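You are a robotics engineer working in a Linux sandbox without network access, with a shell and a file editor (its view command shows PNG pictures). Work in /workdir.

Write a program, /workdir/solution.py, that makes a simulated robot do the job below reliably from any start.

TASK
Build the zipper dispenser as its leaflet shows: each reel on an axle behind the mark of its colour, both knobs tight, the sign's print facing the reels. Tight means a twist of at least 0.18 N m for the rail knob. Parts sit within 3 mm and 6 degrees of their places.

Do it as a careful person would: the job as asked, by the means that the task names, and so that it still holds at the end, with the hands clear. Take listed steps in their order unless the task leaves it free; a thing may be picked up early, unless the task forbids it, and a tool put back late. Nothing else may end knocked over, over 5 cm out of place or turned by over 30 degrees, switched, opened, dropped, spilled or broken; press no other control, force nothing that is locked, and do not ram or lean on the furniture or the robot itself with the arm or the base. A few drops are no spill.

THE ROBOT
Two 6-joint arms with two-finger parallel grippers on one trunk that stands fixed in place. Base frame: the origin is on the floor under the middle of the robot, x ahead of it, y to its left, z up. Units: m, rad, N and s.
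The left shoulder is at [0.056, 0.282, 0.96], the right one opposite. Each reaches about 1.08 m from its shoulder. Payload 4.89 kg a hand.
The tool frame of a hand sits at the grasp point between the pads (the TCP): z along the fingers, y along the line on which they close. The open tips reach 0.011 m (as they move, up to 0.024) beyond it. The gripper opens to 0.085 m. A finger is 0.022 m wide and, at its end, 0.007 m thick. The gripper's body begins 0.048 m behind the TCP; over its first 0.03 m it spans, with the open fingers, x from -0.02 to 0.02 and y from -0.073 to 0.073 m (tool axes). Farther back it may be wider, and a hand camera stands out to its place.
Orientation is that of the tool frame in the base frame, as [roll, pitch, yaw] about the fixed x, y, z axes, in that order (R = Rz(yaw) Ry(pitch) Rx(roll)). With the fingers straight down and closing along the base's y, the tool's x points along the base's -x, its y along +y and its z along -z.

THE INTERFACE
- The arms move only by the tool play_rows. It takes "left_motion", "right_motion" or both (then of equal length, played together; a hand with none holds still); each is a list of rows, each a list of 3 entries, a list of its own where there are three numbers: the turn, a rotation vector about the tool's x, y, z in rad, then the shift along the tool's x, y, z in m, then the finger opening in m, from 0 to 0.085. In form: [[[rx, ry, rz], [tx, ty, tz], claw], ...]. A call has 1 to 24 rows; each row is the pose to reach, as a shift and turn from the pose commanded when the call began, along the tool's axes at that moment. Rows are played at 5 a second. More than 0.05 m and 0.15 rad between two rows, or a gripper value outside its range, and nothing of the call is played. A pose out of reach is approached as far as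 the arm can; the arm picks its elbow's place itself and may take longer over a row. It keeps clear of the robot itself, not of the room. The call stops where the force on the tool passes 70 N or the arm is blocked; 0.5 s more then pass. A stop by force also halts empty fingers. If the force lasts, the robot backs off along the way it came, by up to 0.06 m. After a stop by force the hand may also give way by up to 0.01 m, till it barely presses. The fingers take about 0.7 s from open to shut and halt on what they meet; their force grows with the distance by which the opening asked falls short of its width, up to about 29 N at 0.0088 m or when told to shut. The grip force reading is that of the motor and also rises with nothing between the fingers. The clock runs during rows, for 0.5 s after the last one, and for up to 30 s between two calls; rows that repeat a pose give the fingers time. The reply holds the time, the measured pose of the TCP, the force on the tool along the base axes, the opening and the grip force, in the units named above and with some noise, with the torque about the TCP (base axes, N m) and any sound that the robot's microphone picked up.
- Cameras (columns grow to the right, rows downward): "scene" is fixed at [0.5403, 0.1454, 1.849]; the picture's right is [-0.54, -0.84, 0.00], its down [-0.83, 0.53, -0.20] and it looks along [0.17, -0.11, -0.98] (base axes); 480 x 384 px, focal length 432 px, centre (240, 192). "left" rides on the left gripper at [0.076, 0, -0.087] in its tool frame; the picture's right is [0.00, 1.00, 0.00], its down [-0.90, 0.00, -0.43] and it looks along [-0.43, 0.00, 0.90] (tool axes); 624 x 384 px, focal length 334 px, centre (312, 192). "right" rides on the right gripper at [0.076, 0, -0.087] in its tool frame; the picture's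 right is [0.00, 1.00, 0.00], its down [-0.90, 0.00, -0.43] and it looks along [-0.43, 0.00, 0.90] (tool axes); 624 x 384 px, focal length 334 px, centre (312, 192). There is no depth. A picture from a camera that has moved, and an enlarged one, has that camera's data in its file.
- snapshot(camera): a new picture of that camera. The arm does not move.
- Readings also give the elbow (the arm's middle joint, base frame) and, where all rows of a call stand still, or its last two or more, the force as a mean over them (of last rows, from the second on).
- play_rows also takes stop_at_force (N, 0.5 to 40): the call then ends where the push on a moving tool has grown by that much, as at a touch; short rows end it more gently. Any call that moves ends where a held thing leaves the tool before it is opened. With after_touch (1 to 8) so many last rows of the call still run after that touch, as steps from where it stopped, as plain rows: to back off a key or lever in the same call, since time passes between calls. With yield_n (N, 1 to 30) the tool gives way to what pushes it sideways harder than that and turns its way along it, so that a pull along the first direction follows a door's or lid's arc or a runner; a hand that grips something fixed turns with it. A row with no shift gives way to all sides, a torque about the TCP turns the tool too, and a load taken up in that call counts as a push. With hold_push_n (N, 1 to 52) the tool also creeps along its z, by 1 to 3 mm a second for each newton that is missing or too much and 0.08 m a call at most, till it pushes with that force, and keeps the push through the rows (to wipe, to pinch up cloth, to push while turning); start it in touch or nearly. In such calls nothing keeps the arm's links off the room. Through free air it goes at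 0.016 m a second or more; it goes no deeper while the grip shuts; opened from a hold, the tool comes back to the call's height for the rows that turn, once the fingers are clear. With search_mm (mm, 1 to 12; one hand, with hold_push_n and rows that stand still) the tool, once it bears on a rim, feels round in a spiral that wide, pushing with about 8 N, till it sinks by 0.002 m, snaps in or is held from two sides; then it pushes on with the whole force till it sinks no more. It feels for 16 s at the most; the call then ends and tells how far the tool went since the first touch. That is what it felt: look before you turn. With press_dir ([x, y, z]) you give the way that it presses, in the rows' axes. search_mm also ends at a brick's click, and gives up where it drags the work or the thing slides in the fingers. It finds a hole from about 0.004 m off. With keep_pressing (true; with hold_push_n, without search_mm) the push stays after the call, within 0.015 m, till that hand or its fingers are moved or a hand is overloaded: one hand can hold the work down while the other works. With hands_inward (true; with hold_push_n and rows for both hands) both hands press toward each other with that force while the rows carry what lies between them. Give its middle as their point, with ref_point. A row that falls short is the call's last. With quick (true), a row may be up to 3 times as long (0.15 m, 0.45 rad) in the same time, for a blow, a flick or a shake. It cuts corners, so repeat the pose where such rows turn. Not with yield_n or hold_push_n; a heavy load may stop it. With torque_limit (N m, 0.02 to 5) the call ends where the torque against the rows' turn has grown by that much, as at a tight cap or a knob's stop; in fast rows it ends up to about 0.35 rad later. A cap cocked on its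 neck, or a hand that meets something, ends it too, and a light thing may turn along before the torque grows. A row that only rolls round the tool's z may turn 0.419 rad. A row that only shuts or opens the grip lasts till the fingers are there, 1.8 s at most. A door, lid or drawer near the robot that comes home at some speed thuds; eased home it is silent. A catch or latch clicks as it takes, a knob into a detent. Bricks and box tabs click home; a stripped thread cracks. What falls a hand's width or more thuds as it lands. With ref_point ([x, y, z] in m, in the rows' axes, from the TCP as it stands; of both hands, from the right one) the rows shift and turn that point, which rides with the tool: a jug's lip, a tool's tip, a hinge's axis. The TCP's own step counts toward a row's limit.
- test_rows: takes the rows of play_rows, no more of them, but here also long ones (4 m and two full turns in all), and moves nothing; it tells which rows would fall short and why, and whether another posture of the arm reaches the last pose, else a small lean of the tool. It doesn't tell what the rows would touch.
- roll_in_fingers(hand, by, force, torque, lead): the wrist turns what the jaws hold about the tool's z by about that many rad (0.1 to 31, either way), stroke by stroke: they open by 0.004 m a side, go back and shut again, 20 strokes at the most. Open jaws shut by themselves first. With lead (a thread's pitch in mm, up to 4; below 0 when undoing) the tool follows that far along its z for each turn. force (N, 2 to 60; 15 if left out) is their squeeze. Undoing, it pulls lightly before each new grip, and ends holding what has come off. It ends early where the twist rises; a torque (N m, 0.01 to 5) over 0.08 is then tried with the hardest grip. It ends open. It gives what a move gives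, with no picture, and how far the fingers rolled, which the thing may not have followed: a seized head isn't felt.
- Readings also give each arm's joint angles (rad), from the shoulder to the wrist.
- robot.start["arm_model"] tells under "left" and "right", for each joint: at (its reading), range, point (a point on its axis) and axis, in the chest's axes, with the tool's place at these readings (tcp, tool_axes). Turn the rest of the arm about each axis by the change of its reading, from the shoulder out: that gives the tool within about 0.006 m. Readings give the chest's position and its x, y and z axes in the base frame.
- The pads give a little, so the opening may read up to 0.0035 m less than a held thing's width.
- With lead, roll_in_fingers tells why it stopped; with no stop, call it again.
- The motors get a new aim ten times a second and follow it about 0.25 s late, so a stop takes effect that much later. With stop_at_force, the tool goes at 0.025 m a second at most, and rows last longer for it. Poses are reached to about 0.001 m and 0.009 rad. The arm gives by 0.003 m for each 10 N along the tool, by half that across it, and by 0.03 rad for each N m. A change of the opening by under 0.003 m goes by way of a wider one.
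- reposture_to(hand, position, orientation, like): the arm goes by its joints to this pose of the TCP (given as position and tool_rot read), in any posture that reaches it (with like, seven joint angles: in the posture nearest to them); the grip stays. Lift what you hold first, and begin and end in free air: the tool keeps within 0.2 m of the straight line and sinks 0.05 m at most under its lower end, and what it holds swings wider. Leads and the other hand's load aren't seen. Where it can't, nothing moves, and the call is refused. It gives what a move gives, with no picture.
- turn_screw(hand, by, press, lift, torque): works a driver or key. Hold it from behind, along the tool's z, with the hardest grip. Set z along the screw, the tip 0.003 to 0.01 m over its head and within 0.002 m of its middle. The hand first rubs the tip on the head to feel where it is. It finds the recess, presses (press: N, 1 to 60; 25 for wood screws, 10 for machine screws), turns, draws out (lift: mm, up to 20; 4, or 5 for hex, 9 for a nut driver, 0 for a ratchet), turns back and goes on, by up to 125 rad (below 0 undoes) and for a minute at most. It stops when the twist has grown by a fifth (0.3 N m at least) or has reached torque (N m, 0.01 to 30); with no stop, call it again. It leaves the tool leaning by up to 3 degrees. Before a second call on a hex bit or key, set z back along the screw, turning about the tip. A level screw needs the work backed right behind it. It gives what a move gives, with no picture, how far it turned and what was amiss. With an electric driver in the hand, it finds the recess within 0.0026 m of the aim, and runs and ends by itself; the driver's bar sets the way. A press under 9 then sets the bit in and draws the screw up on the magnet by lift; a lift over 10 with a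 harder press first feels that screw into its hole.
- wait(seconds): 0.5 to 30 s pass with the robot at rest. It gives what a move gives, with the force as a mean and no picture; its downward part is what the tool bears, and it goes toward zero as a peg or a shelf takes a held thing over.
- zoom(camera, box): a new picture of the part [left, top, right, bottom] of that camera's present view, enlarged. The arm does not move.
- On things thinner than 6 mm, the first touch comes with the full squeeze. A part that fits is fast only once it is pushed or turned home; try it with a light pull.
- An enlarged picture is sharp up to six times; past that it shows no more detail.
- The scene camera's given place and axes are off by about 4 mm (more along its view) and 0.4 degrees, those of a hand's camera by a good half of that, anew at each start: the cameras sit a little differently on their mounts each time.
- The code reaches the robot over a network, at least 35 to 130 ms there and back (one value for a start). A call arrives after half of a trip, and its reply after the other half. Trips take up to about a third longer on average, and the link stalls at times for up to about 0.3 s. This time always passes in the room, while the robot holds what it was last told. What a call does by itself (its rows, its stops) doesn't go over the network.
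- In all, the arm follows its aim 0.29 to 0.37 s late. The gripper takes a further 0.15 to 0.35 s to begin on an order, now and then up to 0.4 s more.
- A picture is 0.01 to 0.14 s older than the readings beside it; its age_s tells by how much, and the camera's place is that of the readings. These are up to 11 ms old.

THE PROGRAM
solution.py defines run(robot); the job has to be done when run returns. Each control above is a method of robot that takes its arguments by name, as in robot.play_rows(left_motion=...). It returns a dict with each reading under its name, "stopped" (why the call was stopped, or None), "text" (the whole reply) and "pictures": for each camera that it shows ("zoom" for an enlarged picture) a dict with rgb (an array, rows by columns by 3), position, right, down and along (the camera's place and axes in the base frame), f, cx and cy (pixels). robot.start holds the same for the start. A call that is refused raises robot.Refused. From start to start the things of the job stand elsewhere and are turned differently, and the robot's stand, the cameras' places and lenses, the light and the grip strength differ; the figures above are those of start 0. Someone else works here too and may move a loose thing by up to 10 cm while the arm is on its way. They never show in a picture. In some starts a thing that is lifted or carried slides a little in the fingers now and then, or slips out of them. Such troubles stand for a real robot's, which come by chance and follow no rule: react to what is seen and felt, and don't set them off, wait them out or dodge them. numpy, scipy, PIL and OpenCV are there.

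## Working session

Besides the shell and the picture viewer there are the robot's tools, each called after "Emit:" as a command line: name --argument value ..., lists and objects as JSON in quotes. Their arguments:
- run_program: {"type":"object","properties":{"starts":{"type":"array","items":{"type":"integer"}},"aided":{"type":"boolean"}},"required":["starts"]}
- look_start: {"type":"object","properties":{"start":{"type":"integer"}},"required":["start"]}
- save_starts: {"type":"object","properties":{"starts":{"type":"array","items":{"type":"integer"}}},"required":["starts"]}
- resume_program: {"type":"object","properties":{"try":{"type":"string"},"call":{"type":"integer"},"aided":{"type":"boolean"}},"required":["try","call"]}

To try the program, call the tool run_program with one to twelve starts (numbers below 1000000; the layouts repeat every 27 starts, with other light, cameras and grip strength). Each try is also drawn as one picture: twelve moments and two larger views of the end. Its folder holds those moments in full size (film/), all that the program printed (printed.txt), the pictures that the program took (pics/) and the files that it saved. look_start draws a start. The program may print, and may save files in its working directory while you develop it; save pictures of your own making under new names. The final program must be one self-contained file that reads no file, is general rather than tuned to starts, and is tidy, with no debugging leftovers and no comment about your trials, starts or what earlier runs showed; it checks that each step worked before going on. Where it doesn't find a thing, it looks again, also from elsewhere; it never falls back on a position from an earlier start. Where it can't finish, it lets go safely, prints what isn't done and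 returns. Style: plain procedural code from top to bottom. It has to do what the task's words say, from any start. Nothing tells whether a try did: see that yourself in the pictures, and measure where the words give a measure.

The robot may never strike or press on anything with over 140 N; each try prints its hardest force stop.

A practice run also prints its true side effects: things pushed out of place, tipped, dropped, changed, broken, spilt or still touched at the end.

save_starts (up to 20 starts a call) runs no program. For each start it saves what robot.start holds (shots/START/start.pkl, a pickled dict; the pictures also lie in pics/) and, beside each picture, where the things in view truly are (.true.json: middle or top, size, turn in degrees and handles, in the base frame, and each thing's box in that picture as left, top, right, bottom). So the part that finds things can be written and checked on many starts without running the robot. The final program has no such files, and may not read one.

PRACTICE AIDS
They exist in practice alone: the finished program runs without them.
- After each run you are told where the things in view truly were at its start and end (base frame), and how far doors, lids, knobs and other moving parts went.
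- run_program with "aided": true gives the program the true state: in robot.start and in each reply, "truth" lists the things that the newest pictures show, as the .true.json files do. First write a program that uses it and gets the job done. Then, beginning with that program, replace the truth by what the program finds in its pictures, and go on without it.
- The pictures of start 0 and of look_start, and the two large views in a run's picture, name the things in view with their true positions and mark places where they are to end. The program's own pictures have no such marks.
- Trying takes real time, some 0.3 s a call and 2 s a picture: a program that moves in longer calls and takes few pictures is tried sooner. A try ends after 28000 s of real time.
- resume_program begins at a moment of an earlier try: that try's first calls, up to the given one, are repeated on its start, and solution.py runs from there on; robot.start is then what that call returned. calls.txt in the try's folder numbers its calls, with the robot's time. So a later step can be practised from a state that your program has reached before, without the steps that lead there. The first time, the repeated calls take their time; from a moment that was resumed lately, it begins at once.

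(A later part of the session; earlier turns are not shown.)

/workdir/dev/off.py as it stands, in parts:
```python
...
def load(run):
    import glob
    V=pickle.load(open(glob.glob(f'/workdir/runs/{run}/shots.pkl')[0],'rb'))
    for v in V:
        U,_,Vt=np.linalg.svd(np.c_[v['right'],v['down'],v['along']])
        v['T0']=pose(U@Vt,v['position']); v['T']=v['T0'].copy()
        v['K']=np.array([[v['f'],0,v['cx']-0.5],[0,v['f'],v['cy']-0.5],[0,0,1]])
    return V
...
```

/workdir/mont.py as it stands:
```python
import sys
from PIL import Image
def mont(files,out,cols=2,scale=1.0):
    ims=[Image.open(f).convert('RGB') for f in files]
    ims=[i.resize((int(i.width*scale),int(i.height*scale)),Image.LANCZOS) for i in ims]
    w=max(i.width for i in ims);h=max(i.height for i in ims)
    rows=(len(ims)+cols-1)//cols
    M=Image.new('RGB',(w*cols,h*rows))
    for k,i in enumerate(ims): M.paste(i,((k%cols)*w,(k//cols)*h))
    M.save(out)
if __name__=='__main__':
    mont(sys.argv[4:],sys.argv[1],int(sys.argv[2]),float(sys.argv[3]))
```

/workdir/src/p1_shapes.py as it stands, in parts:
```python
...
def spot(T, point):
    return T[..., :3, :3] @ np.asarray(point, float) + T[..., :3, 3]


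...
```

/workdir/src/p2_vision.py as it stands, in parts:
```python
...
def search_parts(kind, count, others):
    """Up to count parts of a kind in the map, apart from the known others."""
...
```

```bash
cd /workdir/dev; cat > t4.py <<'EOF'
exec(open('/workdir/dev/vt.py').read())
import json
def truth(s):
    T={}
    for f in sorted(glob.glob(f'/workdir/shots/{s}/pics/*.true.json')):
        for t in json.load(open(f))['things']: T[(t['name'],tuple(t['centre']))]=t
    return list(T.values())
CEN={'upright':(0,0,0.025),'rail':(0,0,0.007),'knob':(0,0,0.01),'axle':(0,0,0),'reel':(0,0,0),'sign':(0,0,0.075)}
KEY={'upright':'upright','rail':'guide rail','knob':'knob','axle':'axle','reel':'tape reel','sign':'header sign'}
if __name__=='__main__':
  for s in map(int,sys.argv[2:]):
    STATE.clear();STATE.update(pickle.load(open(f'st_{s}.pkl','rb')));TR=truth(s)
    others=[STATE['base']]
    print('==',s)
    for kind,n in (('sign',1),('reel',4),('rail',1),('upright',5),('axle',4),('knob',2)):
        if sys.argv[1]!='all' and kind not in sys.argv[1]: continue
        t=time.time();F=search_parts(kind,n+2,others);others+=F[:n]
        print(kind,round(time.time()-t,1))
        for i,p in enumerate(F):
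            c=spot(p['pose'],CEN[kind]);c_=[x for x in TR if KEY[kind] in x['name']]
            b=min(c_,key=lambda x:np.linalg.norm(np.array(x['centre'])-c))
            print('  ' if i<n else '    x',np.round(c*1000),'sup %.2f lik %.2f'%(p['support'],p['likeness']),'tilt %.0f'%np.degrees(np.arccos(p['pose'][2,2])),'| err',np.round((c-b['centre'])*1000,1),b['tilt'])
EOF
(python3 t4.py all 0 4 6 > /tmp/o1 2>&1 &  python3 t4.py all 1 5 7 > /tmp/o2 2>&1; wait); cat /tmp/o1 /tmp/o2
```

```text
== 0
sign 16.6
   [ 892. -198.  828.] sup 0.66 lik 0.68 tilt 4 | err [-1.5 -0.7 -0.4] 3
    x [ 902. -163.  828.] sup 0.42 lik 0.70 tilt 4 | err [ 8.  34.3 -0.1] 3
    x [859. 403. 746.] sup 0.27 lik 0.40 tilt 87 | err [-35.  600.3 -81.7] 3
reel 12.0
   [744. 297. 791.] sup 0.89 lik 0.89 tilt 90 | err [ 0.1 -0.8  0.4] 90
   [862. 297. 792.] sup 0.76 lik 0.89 tilt 90 | err [ 0.2 -0.7  1. ] 90
   [744. 417. 792.] sup 0.80 lik 0.73 tilt 90 | err [-1.  -0.8  0.8] 90
   [862. 417. 792.] sup 0.79 lik 0.73 tilt 90 | err [-1.2 -0.9  0.7] 90
    x [ 725. -370.  782.] sup 0.32 lik 0.51 tilt 90 | err [ -18.5 -667.8   -8.6] 90
    x [ 816. -348.  780.] sup 0.32 lik 0.49 tilt 90 | err [ -45.7 -646.2  -10.9] 90
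rail 13.7
   [657.  72. 755.] sup 0.70 lik 0.99 tilt 2 | err [-0.3 -0.6 -0.6] 0
    x [1013.   62.  828.] sup 0.21 lik 0.27 tilt 178 | err [356.5 -11.3  72. ] 0
    x [1037.   65.  845.] sup 0.16 lik 0.30 tilt 93 | err [379.5  -8.   88.6] 0
upright 24.9
   [ 812. -350.  781.] sup 0.79 lik 0.81 tilt 0 | err [-1.3 -0.6  0. ] 0
   [ 723. -367.  781.] sup 0.77 lik 0.84 tilt 0 | err [-1.1 -0.4  0.1] 0
   [608.  55. 782.] sup 0.76 lik 0.77 tilt 0 | err [-0.4 -0.4  1.4] 0
   [ 646. -321.  790.] sup 0.74 lik 0.78 tilt 0 | err [-0.9 -0.3  0.4] 0
   [937. -91. 780.] sup 0.75 lik 0.60 tilt 1 | err [-0.7 -0.4 -0.5] 0
    x [ 719. -151.  758.] sup 0.44 lik 0.53 tilt 90 | err [ 71.5 170.4 -31.8] 0
    x [ 800. -150.  755.] sup 0.35 lik 0.52 tilt 94 | err [-137.6  -58.5  -26.1] 0
axle 6.0
   [652. 408. 767.] sup 0.76 lik 0.74 tilt 89 | err [-1.2 -0.1  0. ] 90
   [ 647. -232.  767.] sup 0.62 lik 0.95 tilt 92 | err [-0.3 -0.1 -0.1] 90
   [652. 317. 768.] sup 0.63 lik 0.87 tilt 92 | err [-0.9 -1.3  0.8] 90
   [ 647. -142.  767.] sup 0.60 lik 0.92 tilt 92 | err [-0.2 -0.   0.2] 90
    x [1063. -156.  862.] sup 0.40 lik 0.24 tilt 86 | err [415.8 -14.3  95.4] 90
    x [1055. -195.  837.] sup 0.33 lik 0.25 tilt 89 | err [408.   36.8  69.8] 90
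knob 5.6
   [ 715. -273.  757.] sup 0.59 lik 0.93 tilt 7 | err [  61.2 -525.9   -1.6] 0
   [653. 252. 757.] sup 0.55 lik 0.88 tilt 1 | err [-0.5 -0.7 -2.1] 0
    x [ 801. -259.  757.] sup 0.35 lik 0.52 tilt 96 | err [ 147.4 -511.8   -2.5] 0
    x [ 714. -128.  757.] sup 0.28 lik 0.46 tilt 82 | err [  59.7 -381.5   -1.9] 0
== 4
sign 14.5
   [ 894. -298.  828.] sup 0.72 lik 0.91 tilt 3 | err [-0.4 -0.5  0.3] 3
    x [ 903. -312.  829.] sup 0.41 lik 0.82 tilt 4 | err [  8.6 -15.4   0.7] 3
    x [902. 195. 745.] sup 0.24 lik 0.34 tilt 92 | err [  7.8 492.1 -82.8] 3
reel 10.5
   [745. 317. 791.] sup 0.83 lik 0.89 tilt 90 | err [ 0.9 -0.9 -0.5] 90
   [744. 197. 791.] sup 0.82 lik 0.75 tilt 90 | err [ 0.1 -0.9 -0.1] 90
   [863. 317. 792.] sup 0.76 lik 0.81 tilt 89 | err [ 0.9 -1.1  1.3] 90
   [862. 197. 791.] sup 0.76 lik 0.67 tilt 90 | err [ 0.1 -0.8  0.4] 90
    x [ 858. -700.  763.] sup 0.37 lik 0.48 tilt 19 | err [  -3.6 -897.7  -27.5] 90
    x [ 944. -300.  781.] sup 0.28 lik 0.50 tilt 90 | err [  82.  -497.6   -9.9] 90
rail 14.1
   [657. -27. 756.] sup 0.77 lik 0.99 tilt 3 | err [ 0.2 -0.4  0.1] 0
    x [1026.   83.  740.] sup 0.53 lik 0.39 tilt 108 | err [368.8 110.  -16. ] 0
    x [1086.  118.  843.] sup 0.24 lik 0.42 tilt 0 | err [429.4 145.   87. ] 0
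upright 23.6
   [ 810. -450.  781.] sup 0.86 lik 0.85 tilt 0 | err [-0.3 -0.4  0. ] 0
   [ 719. -463.  781.] sup 0.88 lik 0.78 tilt 0 | err [-0.3 -0.3  0.3] 0
   [ 951. -144.  761.] sup 0.84 lik 0.82 tilt 84 | err [-0.2 -0.6  0.6] 84
   [ 602. -141.  781.] sup 0.77 lik 0.84 tilt 0 | err [-0.3 -0.4  0.4] 0
   [ 947. -299.  782.] sup 0.64 lik 0.65 tilt 5 | err [ 2.1 -1.3  0.5] 0
    x [ 717. -280.  756.] sup 0.34 lik 0.69 tilt 99 | err [ 115.  -139.3  -25.1] 0
    x [ 813. -264.  754.] sup 0.34 lik 0.53 tilt 98 | err [-132.1   33.7  -26.9] 0
axle 8.5
   [652. 308. 766.] sup 0.68 lik 0.84 tilt 91 | err [ 0.4 -0.5 -0.5] 90
   [ 647. -242.  766.] sup 0.58 lik 0.86 tilt 91 | err [-0.2 -0.5 -1.2] 90
   [ 647. -333.  767.] sup 0.58 lik 0.85 tilt 91 | err [ 0.1 -0.8  0.1] 90
   [653. 217. 766.] sup 0.57 lik 0.73 tilt 90 | err [ 0.9 -0.8 -0.5] 90
    x [752. 336. 762.] sup 0.42 lik 0.34 tilt 88 | err [100.2  27.8  -4.5] 90
    x [1029.  116.  758.] sup 0.35 lik 0.56 tilt 97 | err [ 377.4 -101.7   -8.9] 90
knob 7.2
   [ 716. -372.  760.] sup 0.68 lik 0.95 tilt 2 | err [  62.4 -525.4    0.5] 0
   [654. 151. 756.] sup 0.61 lik 0.88 tilt 4 | err [ 0.1 -1.6 -3.5] 0
    x [ 714. -228.  757.] sup 0.33 lik 0.55 tilt 79 | err [  59.8 -381.1   -2.1] 0
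    x [ 802. -234.  756.] sup 0.29 lik 0.57 tilt 90 | err [ 148.1 -387.4   -3.2] 0
== 6
sign 14.4
   [ 894. -198.  827.] sup 0.71 lik 0.80 tilt 3 | err [ 0.4 -0.8 -1.3] 3
    x [ 904. -216.  827.] sup 0.42 lik 0.69 tilt 4 | err [  9.6 -19.4  -0.7] 3
    x [856. 403. 742.] sup 0.33 lik 0.35 tilt 89 | err [-37.6 600.3 -86.5] 3
reel 11.0
   [745. 298. 789.] sup 0.87 lik 0.89 tilt 90 | err [ 1.  -0.1 -1.6] 90
   [863. 418. 789.] sup 0.80 lik 0.75 tilt 90 | err [ 0.3 -0.1 -1.5] 90
   [745. 418. 790.] sup 0.76 lik 0.84 tilt 90 | err [ 0.1  0.1 -1.4] 90
   [863. 298. 790.] sup 0.77 lik 0.78 tilt 90 | err [ 1.1 -0.2 -1.1] 90
    x [ 657. -399.  748.] sup 0.27 lik 0.68 tilt 2 | err [ -87.2 -697.3  -42.9] 90
    x [ 860. -311.  789.] sup 0.30 lik 0.50 tilt 91 | err [  -2.1 -608.8   -2.3] 90
rail 14.3
   [658.  73. 755.] sup 0.62 lik 1.00 tilt 1 | err [ 0.6  0.4 -1. ] 0
    x [ 775. -117.  758.] sup 0.26 lik 0.29 tilt 8 | err [ 118.2 -190.1    2.2] 0
    x [1055.   78.  855.] sup 0.23 lik 0.31 tilt 179 | err [398.5   5.   98.6] 0
upright 24.7
   [ 859. -310.  789.] sup 0.82 lik 0.84 tilt 0 | err [ 0.4 -0.5 -1.3] 0
   [ 656. -397.  751.] sup 0.83 lik 0.79 tilt 90 | err [ 0.2  0.5 -1.2] 90
   [ 608. -332.  780.] sup 0.81 lik 0.86 tilt 0 | err [ 0.8  0.  -1.1] 0
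   [ 940. -230.  780.] sup 0.81 lik 0.73 tilt 0 | err [ 81.3  80.4 -10.2] 0
   [970. -42. 776.] sup 0.54 lik 0.50 tilt 54 | err [ 1.5 -5.2 -3.4] 53
    x [ 800. -150.  755.] sup 0.37 lik 0.55 tilt 96 | err [-58.8 160.3 -34.8] 0
    x [ 800. -244.  757.] sup 0.37 lik 0.53 tilt 90 | err [-58.5  65.7 -32.9] 0
axle 7.5
   [ 648. -232.  766.] sup 0.71 lik 0.83 tilt 90 | err [ 1.1 -0.2 -1.1] 90
   [ 648. -142.  766.] sup 0.65 lik 0.80 tilt 91 | err [ 1.2 -0.4 -1.2] 90
   [652. 409. 765.] sup 0.54 lik 0.83 tilt 90 | err [-0.5  0.7 -2.4] 90
   [653. 317. 765.] sup 0.47 lik 0.83 tilt 94 | err [-0.1 -0.6 -2.1] 90
    x [ 694. -134.  761.] sup 0.46 lik 0.81 tilt 88 | err [46.7  7.6 -6.1] 90
    x [ 727. -165.  766.] sup 0.42 lik 0.89 tilt 89 | err [ 80.4 -22.5  -0.7] 90
knob 6.4
   [ 717. -272.  755.] sup 0.65 lik 0.90 tilt 3 | err [-0.  -0.2 -3.9] 0
   [655. 253. 756.] sup 0.55 lik 0.87 tilt 5 | err [ 1.2 -0.2 -2.8] 0
    x [ 803. -264.  755.] sup 0.34 lik 0.48 tilt 92 | err [85.9  7.7 -4. ] 0
    x [ 715. -200.  755.] sup 0.32 lik 0.47 tilt 85 | err [-2.1 71.7 -3.6] 0
== 1
sign 15.5
   [ 941. -295.  807.] sup 0.50 lik 0.34 tilt 3 | err [ -3.1   2.  -21.5] 3
    x [ 765. -418.  746.] sup 0.22 lik 0.35 tilt 88 | err [-178.8 -121.3  -82.5] 3
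    x [912. 206. 749.] sup 0.17 lik 0.38 tilt 88 | err [-32.1 503.5 -78.8] 3
reel 11.7
   [794. 197. 790.] sup 0.87 lik 0.87 tilt 90 | err [-0.1 -0.9 -0.5] 90
   [912. 197. 792.] sup 0.77 lik 0.90 tilt 90 | err [ 0.  -0.8  0.8] 90
   [912. 317. 792.] sup 0.73 lik 0.61 tilt 90 | err [ 0.2 -0.9  1.2] 90
   [796. 320. 789.] sup 0.45 lik 0.57 tilt 94 | err [ 1.7  2.2 -2.4] 90
    x [ 646. -190.  779.] sup 0.25 lik 0.59 tilt 89 | err [-148.3 -387.5  -11.6] 90
    x [ 847. -248.  754.] sup 0.21 lik 0.65 tilt 1 | err [  53.2 -446.5  -36.9] 90
rail 12.4
   [707. -28. 756.] sup 0.73 lik 1.00 tilt 3 | err [-0.2 -0.6  0.1] 0
    x [1031.   20.  747.] sup 0.39 lik 0.47 tilt 92 | err [324.1  47.5  -8.9] 0
    x [1093.   80.  836.] sup 0.23 lik 0.26 tilt 90 | err [386.1 107.2  79.7] 0
upright 24.0
   [ 769. -426.  790.] sup 0.78 lik 0.87 tilt 1 | err [-0.6 -0.4  0.5] 0
   [ 651. -191.  781.] sup 0.80 lik 0.72 tilt 0 | err [-0.6 -0.1  0.1] 0
   [ 859. -408.  792.] sup 0.75 lik 0.81 tilt 2 | err [-1.3 -0.7  0.5] 3
   [ 986. -389.  782.] sup 0.76 lik 0.74 tilt 0 | err [-0.7 -0.   0.8] 0
   [1033. -313.  781.] sup 0.57 lik 0.67 tilt 5 | err [-2.4  0.7  0.2] 0
    x [ 850. -250.  756.] sup 0.40 lik 0.52 tilt 95 | err [-10.1 156.9 -34.5] 3
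    x [ 765. -251.  761.] sup 0.36 lik 0.61 tilt 94 | err [112.8 -60.  -20.3] 0
axle 6.6
   [702. 308. 767.] sup 0.71 lik 0.88 tilt 89 | err [-0.9 -0.3 -0.5] 90
   [ 697. -332.  767.] sup 0.67 lik 0.88 tilt 92 | err [-0.1 -0.4 -0.4] 90
   [ 697. -242.  767.] sup 0.68 lik 0.79 tilt 88 | err [ 0.  -0.1 -0.4] 90
   [702. 218. 766.] sup 0.59 lik 0.80 tilt 88 | err [-0.9 -0.2 -0.7] 90
    x [1041.  -88.  762.] sup 0.40 lik 0.29 tilt 93 | err [344.3 153.7  -4.9] 90
    x [1044.  -87.  773.] sup 0.36 lik 0.33 tilt 88 | err [346.6 155.2   6.4] 90
knob 5.4
   [ 766. -373.  759.] sup 0.58 lik 0.94 tilt 5 | err [  62.3 -525.9   -0.3] 0
   [704. 152. 755.] sup 0.57 lik 0.83 tilt 5 | err [ 0.  -1.3 -3.7] 0
    x [ 852. -365.  757.] sup 0.36 lik 0.47 tilt 90 | err [ 147.8 -517.8   -2. ] 0
    x [ 772. -228.  758.] sup 0.28 lik 0.51 tilt 99 | err [  68.  -381.4   -1.1] 0
== 5
sign 14.3
   [ 893. -197.  828.] sup 0.71 lik 0.75 tilt 3 | err [-0.7 -0.5 -0.2] 3
    x [ 902. -227.  828.] sup 0.39 lik 0.62 tilt 4 | err [  8.5 -30.3   0.1] 3
    x [1079.  244.  847.] sup 0.25 lik 0.33 tilt 91 | err [185.4 441.4  19. ] 3
reel 10.9
   [744. 298. 790.] sup 0.65 lik 0.83 tilt 90 | err [ 0.2  0.1 -0.7] 90
   [862. 418. 790.] sup 0.63 lik 0.76 tilt 90 | err [-1.5  0.3 -1.4] 90
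   [744. 418. 790.] sup 0.60 lik 0.83 tilt 90 | err [-1.   0.1 -1.2] 90
   [862. 299. 793.] sup 0.60 lik 0.74 tilt 91 | err [0.4 0.6 1.8] 90
    x [ 737. -366.  779.] sup 0.33 lik 0.47 tilt 89 | err [  -6.7 -664.   -11.6] 90
    x [ 806. -149.  754.] sup 0.22 lik 0.65 tilt 2 | err [ -56.4 -446.6  -36.7] 90
rail 13.8
   [657.  74. 757.] sup 0.59 lik 1.00 tilt 3 | err [-0.4  0.5  0.8] 0
    x [1001.   49.  743.] sup 0.39 lik 0.50 tilt 97 | err [343.9 -24.4 -12.8] 0
    x [1064.   89.  843.] sup 0.22 lik 0.34 tilt 179 | err [407.1  16.4  87.1] 0
upright 26.4
   [ 737. -367.  781.] sup 0.77 lik 0.83 tilt 0 | err [-0.7 -0.5  0.2] 0
   [ 717. -133.  792.] sup 0.69 lik 0.76 tilt 0 | err [-0.5 -0.7  0.1] 0
   [ 641. -303.  791.] sup 0.70 lik 0.73 tilt 0 | err [-0.5 -0.5  0.6] 0
   [ 973. -248.  781.] sup 0.69 lik 0.64 tilt 0 | err [-0.4 -1.  -0.3] 0
   [ 803. -150.  757.] sup 0.31 lik 0.54 tilt 92 | err [ 85.9 -17.6 -34.7] 0
    x [ 726. -244.  777.] sup 0.30 lik 0.56 tilt 107 | err [-16.3   0.8  -0.9] 92
    x [ 806. -245.  757.] sup 0.26 lik 0.50 tilt 95 | err [ 64.5  -0.5 -20.5] 92
axle 6.4
   [ 647. -232.  768.] sup 0.67 lik 0.92 tilt 91 | err [ 0.  -0.1  0.8] 90
   [ 647. -142.  768.] sup 0.66 lik 0.91 tilt 89 | err [ 0.1 -0.3  0.6] 90
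   [651. 408. 767.] sup 0.56 lik 0.82 tilt 92 | err [-1.5 -0.3  0.3] 90
   [991. -69. 746.] sup 0.51 lik 0.63 tilt 90 | err [344.2  73.1 -21. ] 90
    x [652. 318. 766.] sup 0.45 lik 0.79 tilt 92 | err [-1.2  0.3 -0.9] 90
    x [1077.  253.  851.] sup 0.26 lik 0.25 tilt 85 | err [423.6 -65.3  83.7] 90
knob 7.1
   [653. 253. 754.] sup 0.53 lik 0.78 tilt 3 | err [-0.6 -0.5 -4.9] 0
   [ 715. -279.  760.] sup 0.34 lik 0.38 tilt 99 | err [  60.6 -532.2    1.2] 0
    x [ 719. -201.  758.] sup 0.32 lik 0.39 tilt 83 | err [  64.6 -454.2   -0.5] 0
    x [ 757. -204.  745.] sup 0.32 lik 0.35 tilt 93 | err [ 103.3 -457.1  -14.2] 0
== 7
sign 14.9
   [ 898. -297.  827.] sup 0.64 lik 0.74 tilt 5 | err [ 1.2  0.2 -0.8] 6
    x [ 911. -297.  827.] sup 0.44 lik 0.88 tilt 5 | err [13.8  0.4 -0.8] 6
    x [854. 200. 747.] sup 0.18 lik 0.52 tilt 89 | err [-42.6 496.7 -80.7] 6
reel 10.3
   [745. 198. 790.] sup 0.71 lik 0.76 tilt 90 | err [ 0.6  0.1 -1.3] 90
   [862. 199. 792.] sup 0.61 lik 0.73 tilt 90 | err [0.2 0.5 1.2] 90
   [744. 318. 790.] sup 0.60 lik 0.75 tilt 90 | err [-0.2  0.3 -0.9] 90
   [ 864. -696.  762.] sup 0.37 lik 0.44 tilt 16 | err [   1.8 -894.3  -29.3] 90
    x [864. 321. 790.] sup 0.28 lik 0.74 tilt 76 | err [ 2.2  2.7 -1.4] 90
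    x [ 705. -445.  781.] sup 0.33 lik 0.46 tilt 91 | err [ -38.6 -643.5   -9.5] 90
rail 12.7
   [657. -27. 755.] sup 0.67 lik 0.99 tilt 1 | err [ 0.1  0.3 -1. ] 0
    x [1074.   -9.  841.] sup 0.21 lik 0.38 tilt 180 | err [416.8  18.2  85.3] 0
    x [1046.   -4.  822.] sup 0.19 lik 0.33 tilt 2 | err [389.2  22.6  65.8] 0
upright 24.9
   [ 707. -446.  781.] sup 0.83 lik 0.76 tilt 0 | err [ 0.   0.2 -0.2] 0
   [ 862. -363.  788.] sup 0.83 lik 0.75 tilt 25 | err [0.3 1.3 0.2] 25
   [ 717. -231.  791.] sup 0.77 lik 0.75 tilt 0 | err [ 0.3  0.6 -0.6] 0
   [ 953. -280.  781.] sup 0.76 lik 0.62 tilt 1 | err [-0.1  0.4 -0.2] 0
   [961. -35. 751.] sup 0.47 lik 0.55 tilt 93 | err [ 3.6 -1.4 -2.5] 93
    x [ 800. -250.  757.] sup 0.44 lik 0.52 tilt 89 | err [ 83.4 -18.4 -34.8] 0
    x [ 797. -329.  755.] sup 0.33 lik 0.51 tilt 92 | err [-64.7  34.6 -33.4] 25
axle 5.3
   [652. 309. 765.] sup 0.72 lik 0.78 tilt 91 | err [-1.   1.3 -1.5] 90
   [ 648. -331.  766.] sup 0.66 lik 0.85 tilt 88 | err [ 0.8  0.6 -1.2] 90
   [ 648. -242.  766.] sup 0.65 lik 0.80 tilt 92 | err [ 1.   0.  -0.5] 90
   [653. 219. 766.] sup 0.52 lik 0.74 tilt 90 | err [-0.5  0.7 -1.1] 90
    x [1075. -128.  842.] sup 0.33 lik 0.37 tilt 88 | err [427.6 114.4  75.4] 90
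    x [1075. -138.  841.] sup 0.26 lik 0.32 tilt 90 | err [427.7 104.3  74.3] 90
knob 5.9
   [ 717. -372.  756.] sup 0.66 lik 0.96 tilt 5 | err [  62.7 -524.7   -3.1] 0
   [654. 152. 754.] sup 0.54 lik 0.76 tilt 7 | err [ 0.1 -0.6 -4.9] 0
    x [ 722. -296.  753.] sup 0.34 lik 0.56 tilt 84 | err [  67.8 -449.4   -5.7] 0
    x [ 808. -232.  753.] sup 0.27 lik 0.49 tilt 83 | err [ 153.6 -384.5   -5.8] 0
```

```bash
cd /workdir; ls runs/003_start0/pics | head -80; ls runs/001_start0/pics | head -60; cat runs/003_start0/calls.txt | head -8
```

```text
000_left.json
000_left.png
000_right.json
000_right.png
000_scene.json
000_scene.png
003_zoom.json
003_zoom.png
007_zoom.json
007_zoom.png
009_zoom.json
009_zoom.png
012_zoom.json
012_zoom.png
016_zoom.json
016_zoom.png
018_zoom.json
018_zoom.png
021_zoom.json
021_zoom.png
023_zoom.json
023_zoom.png
025_zoom.json
025_zoom.png
028_zoom.json
028_zoom.png
030_zoom.json
030_zoom.png
032_zoom.json
032_zoom.png
000_left.json
000_left.png
000_right.json
000_right.png
000_scene.json
000_scene.png
001_zoom.json
001_zoom.png
002_zoom.json
002_zoom.png
003_zoom.json
003_zoom.png
004_zoom.json
004_zoom.png
005_zoom.json
005_zoom.png
006_zoom.json
006_zoom.png
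007_zoom.json
007_zoom.png
008_zoom.json
008_zoom.png
1 1.6 s play_rows
2 3.8 s play_rows
3 3.9 s zoom
4 5.8 s play_rows
5 7.8 s play_rows
6 7.9 s zoom
7 10.5 s play_rows
8 10.6 s zoom
```

```bash
cd /workdir; python3 mont.py /tmp/a.png 3 0.85 runs/003_start0/pics/0{03,07,09,12,16,18,21,23,25,28,30,32}_zoom.png
```

```text
(no output)
```

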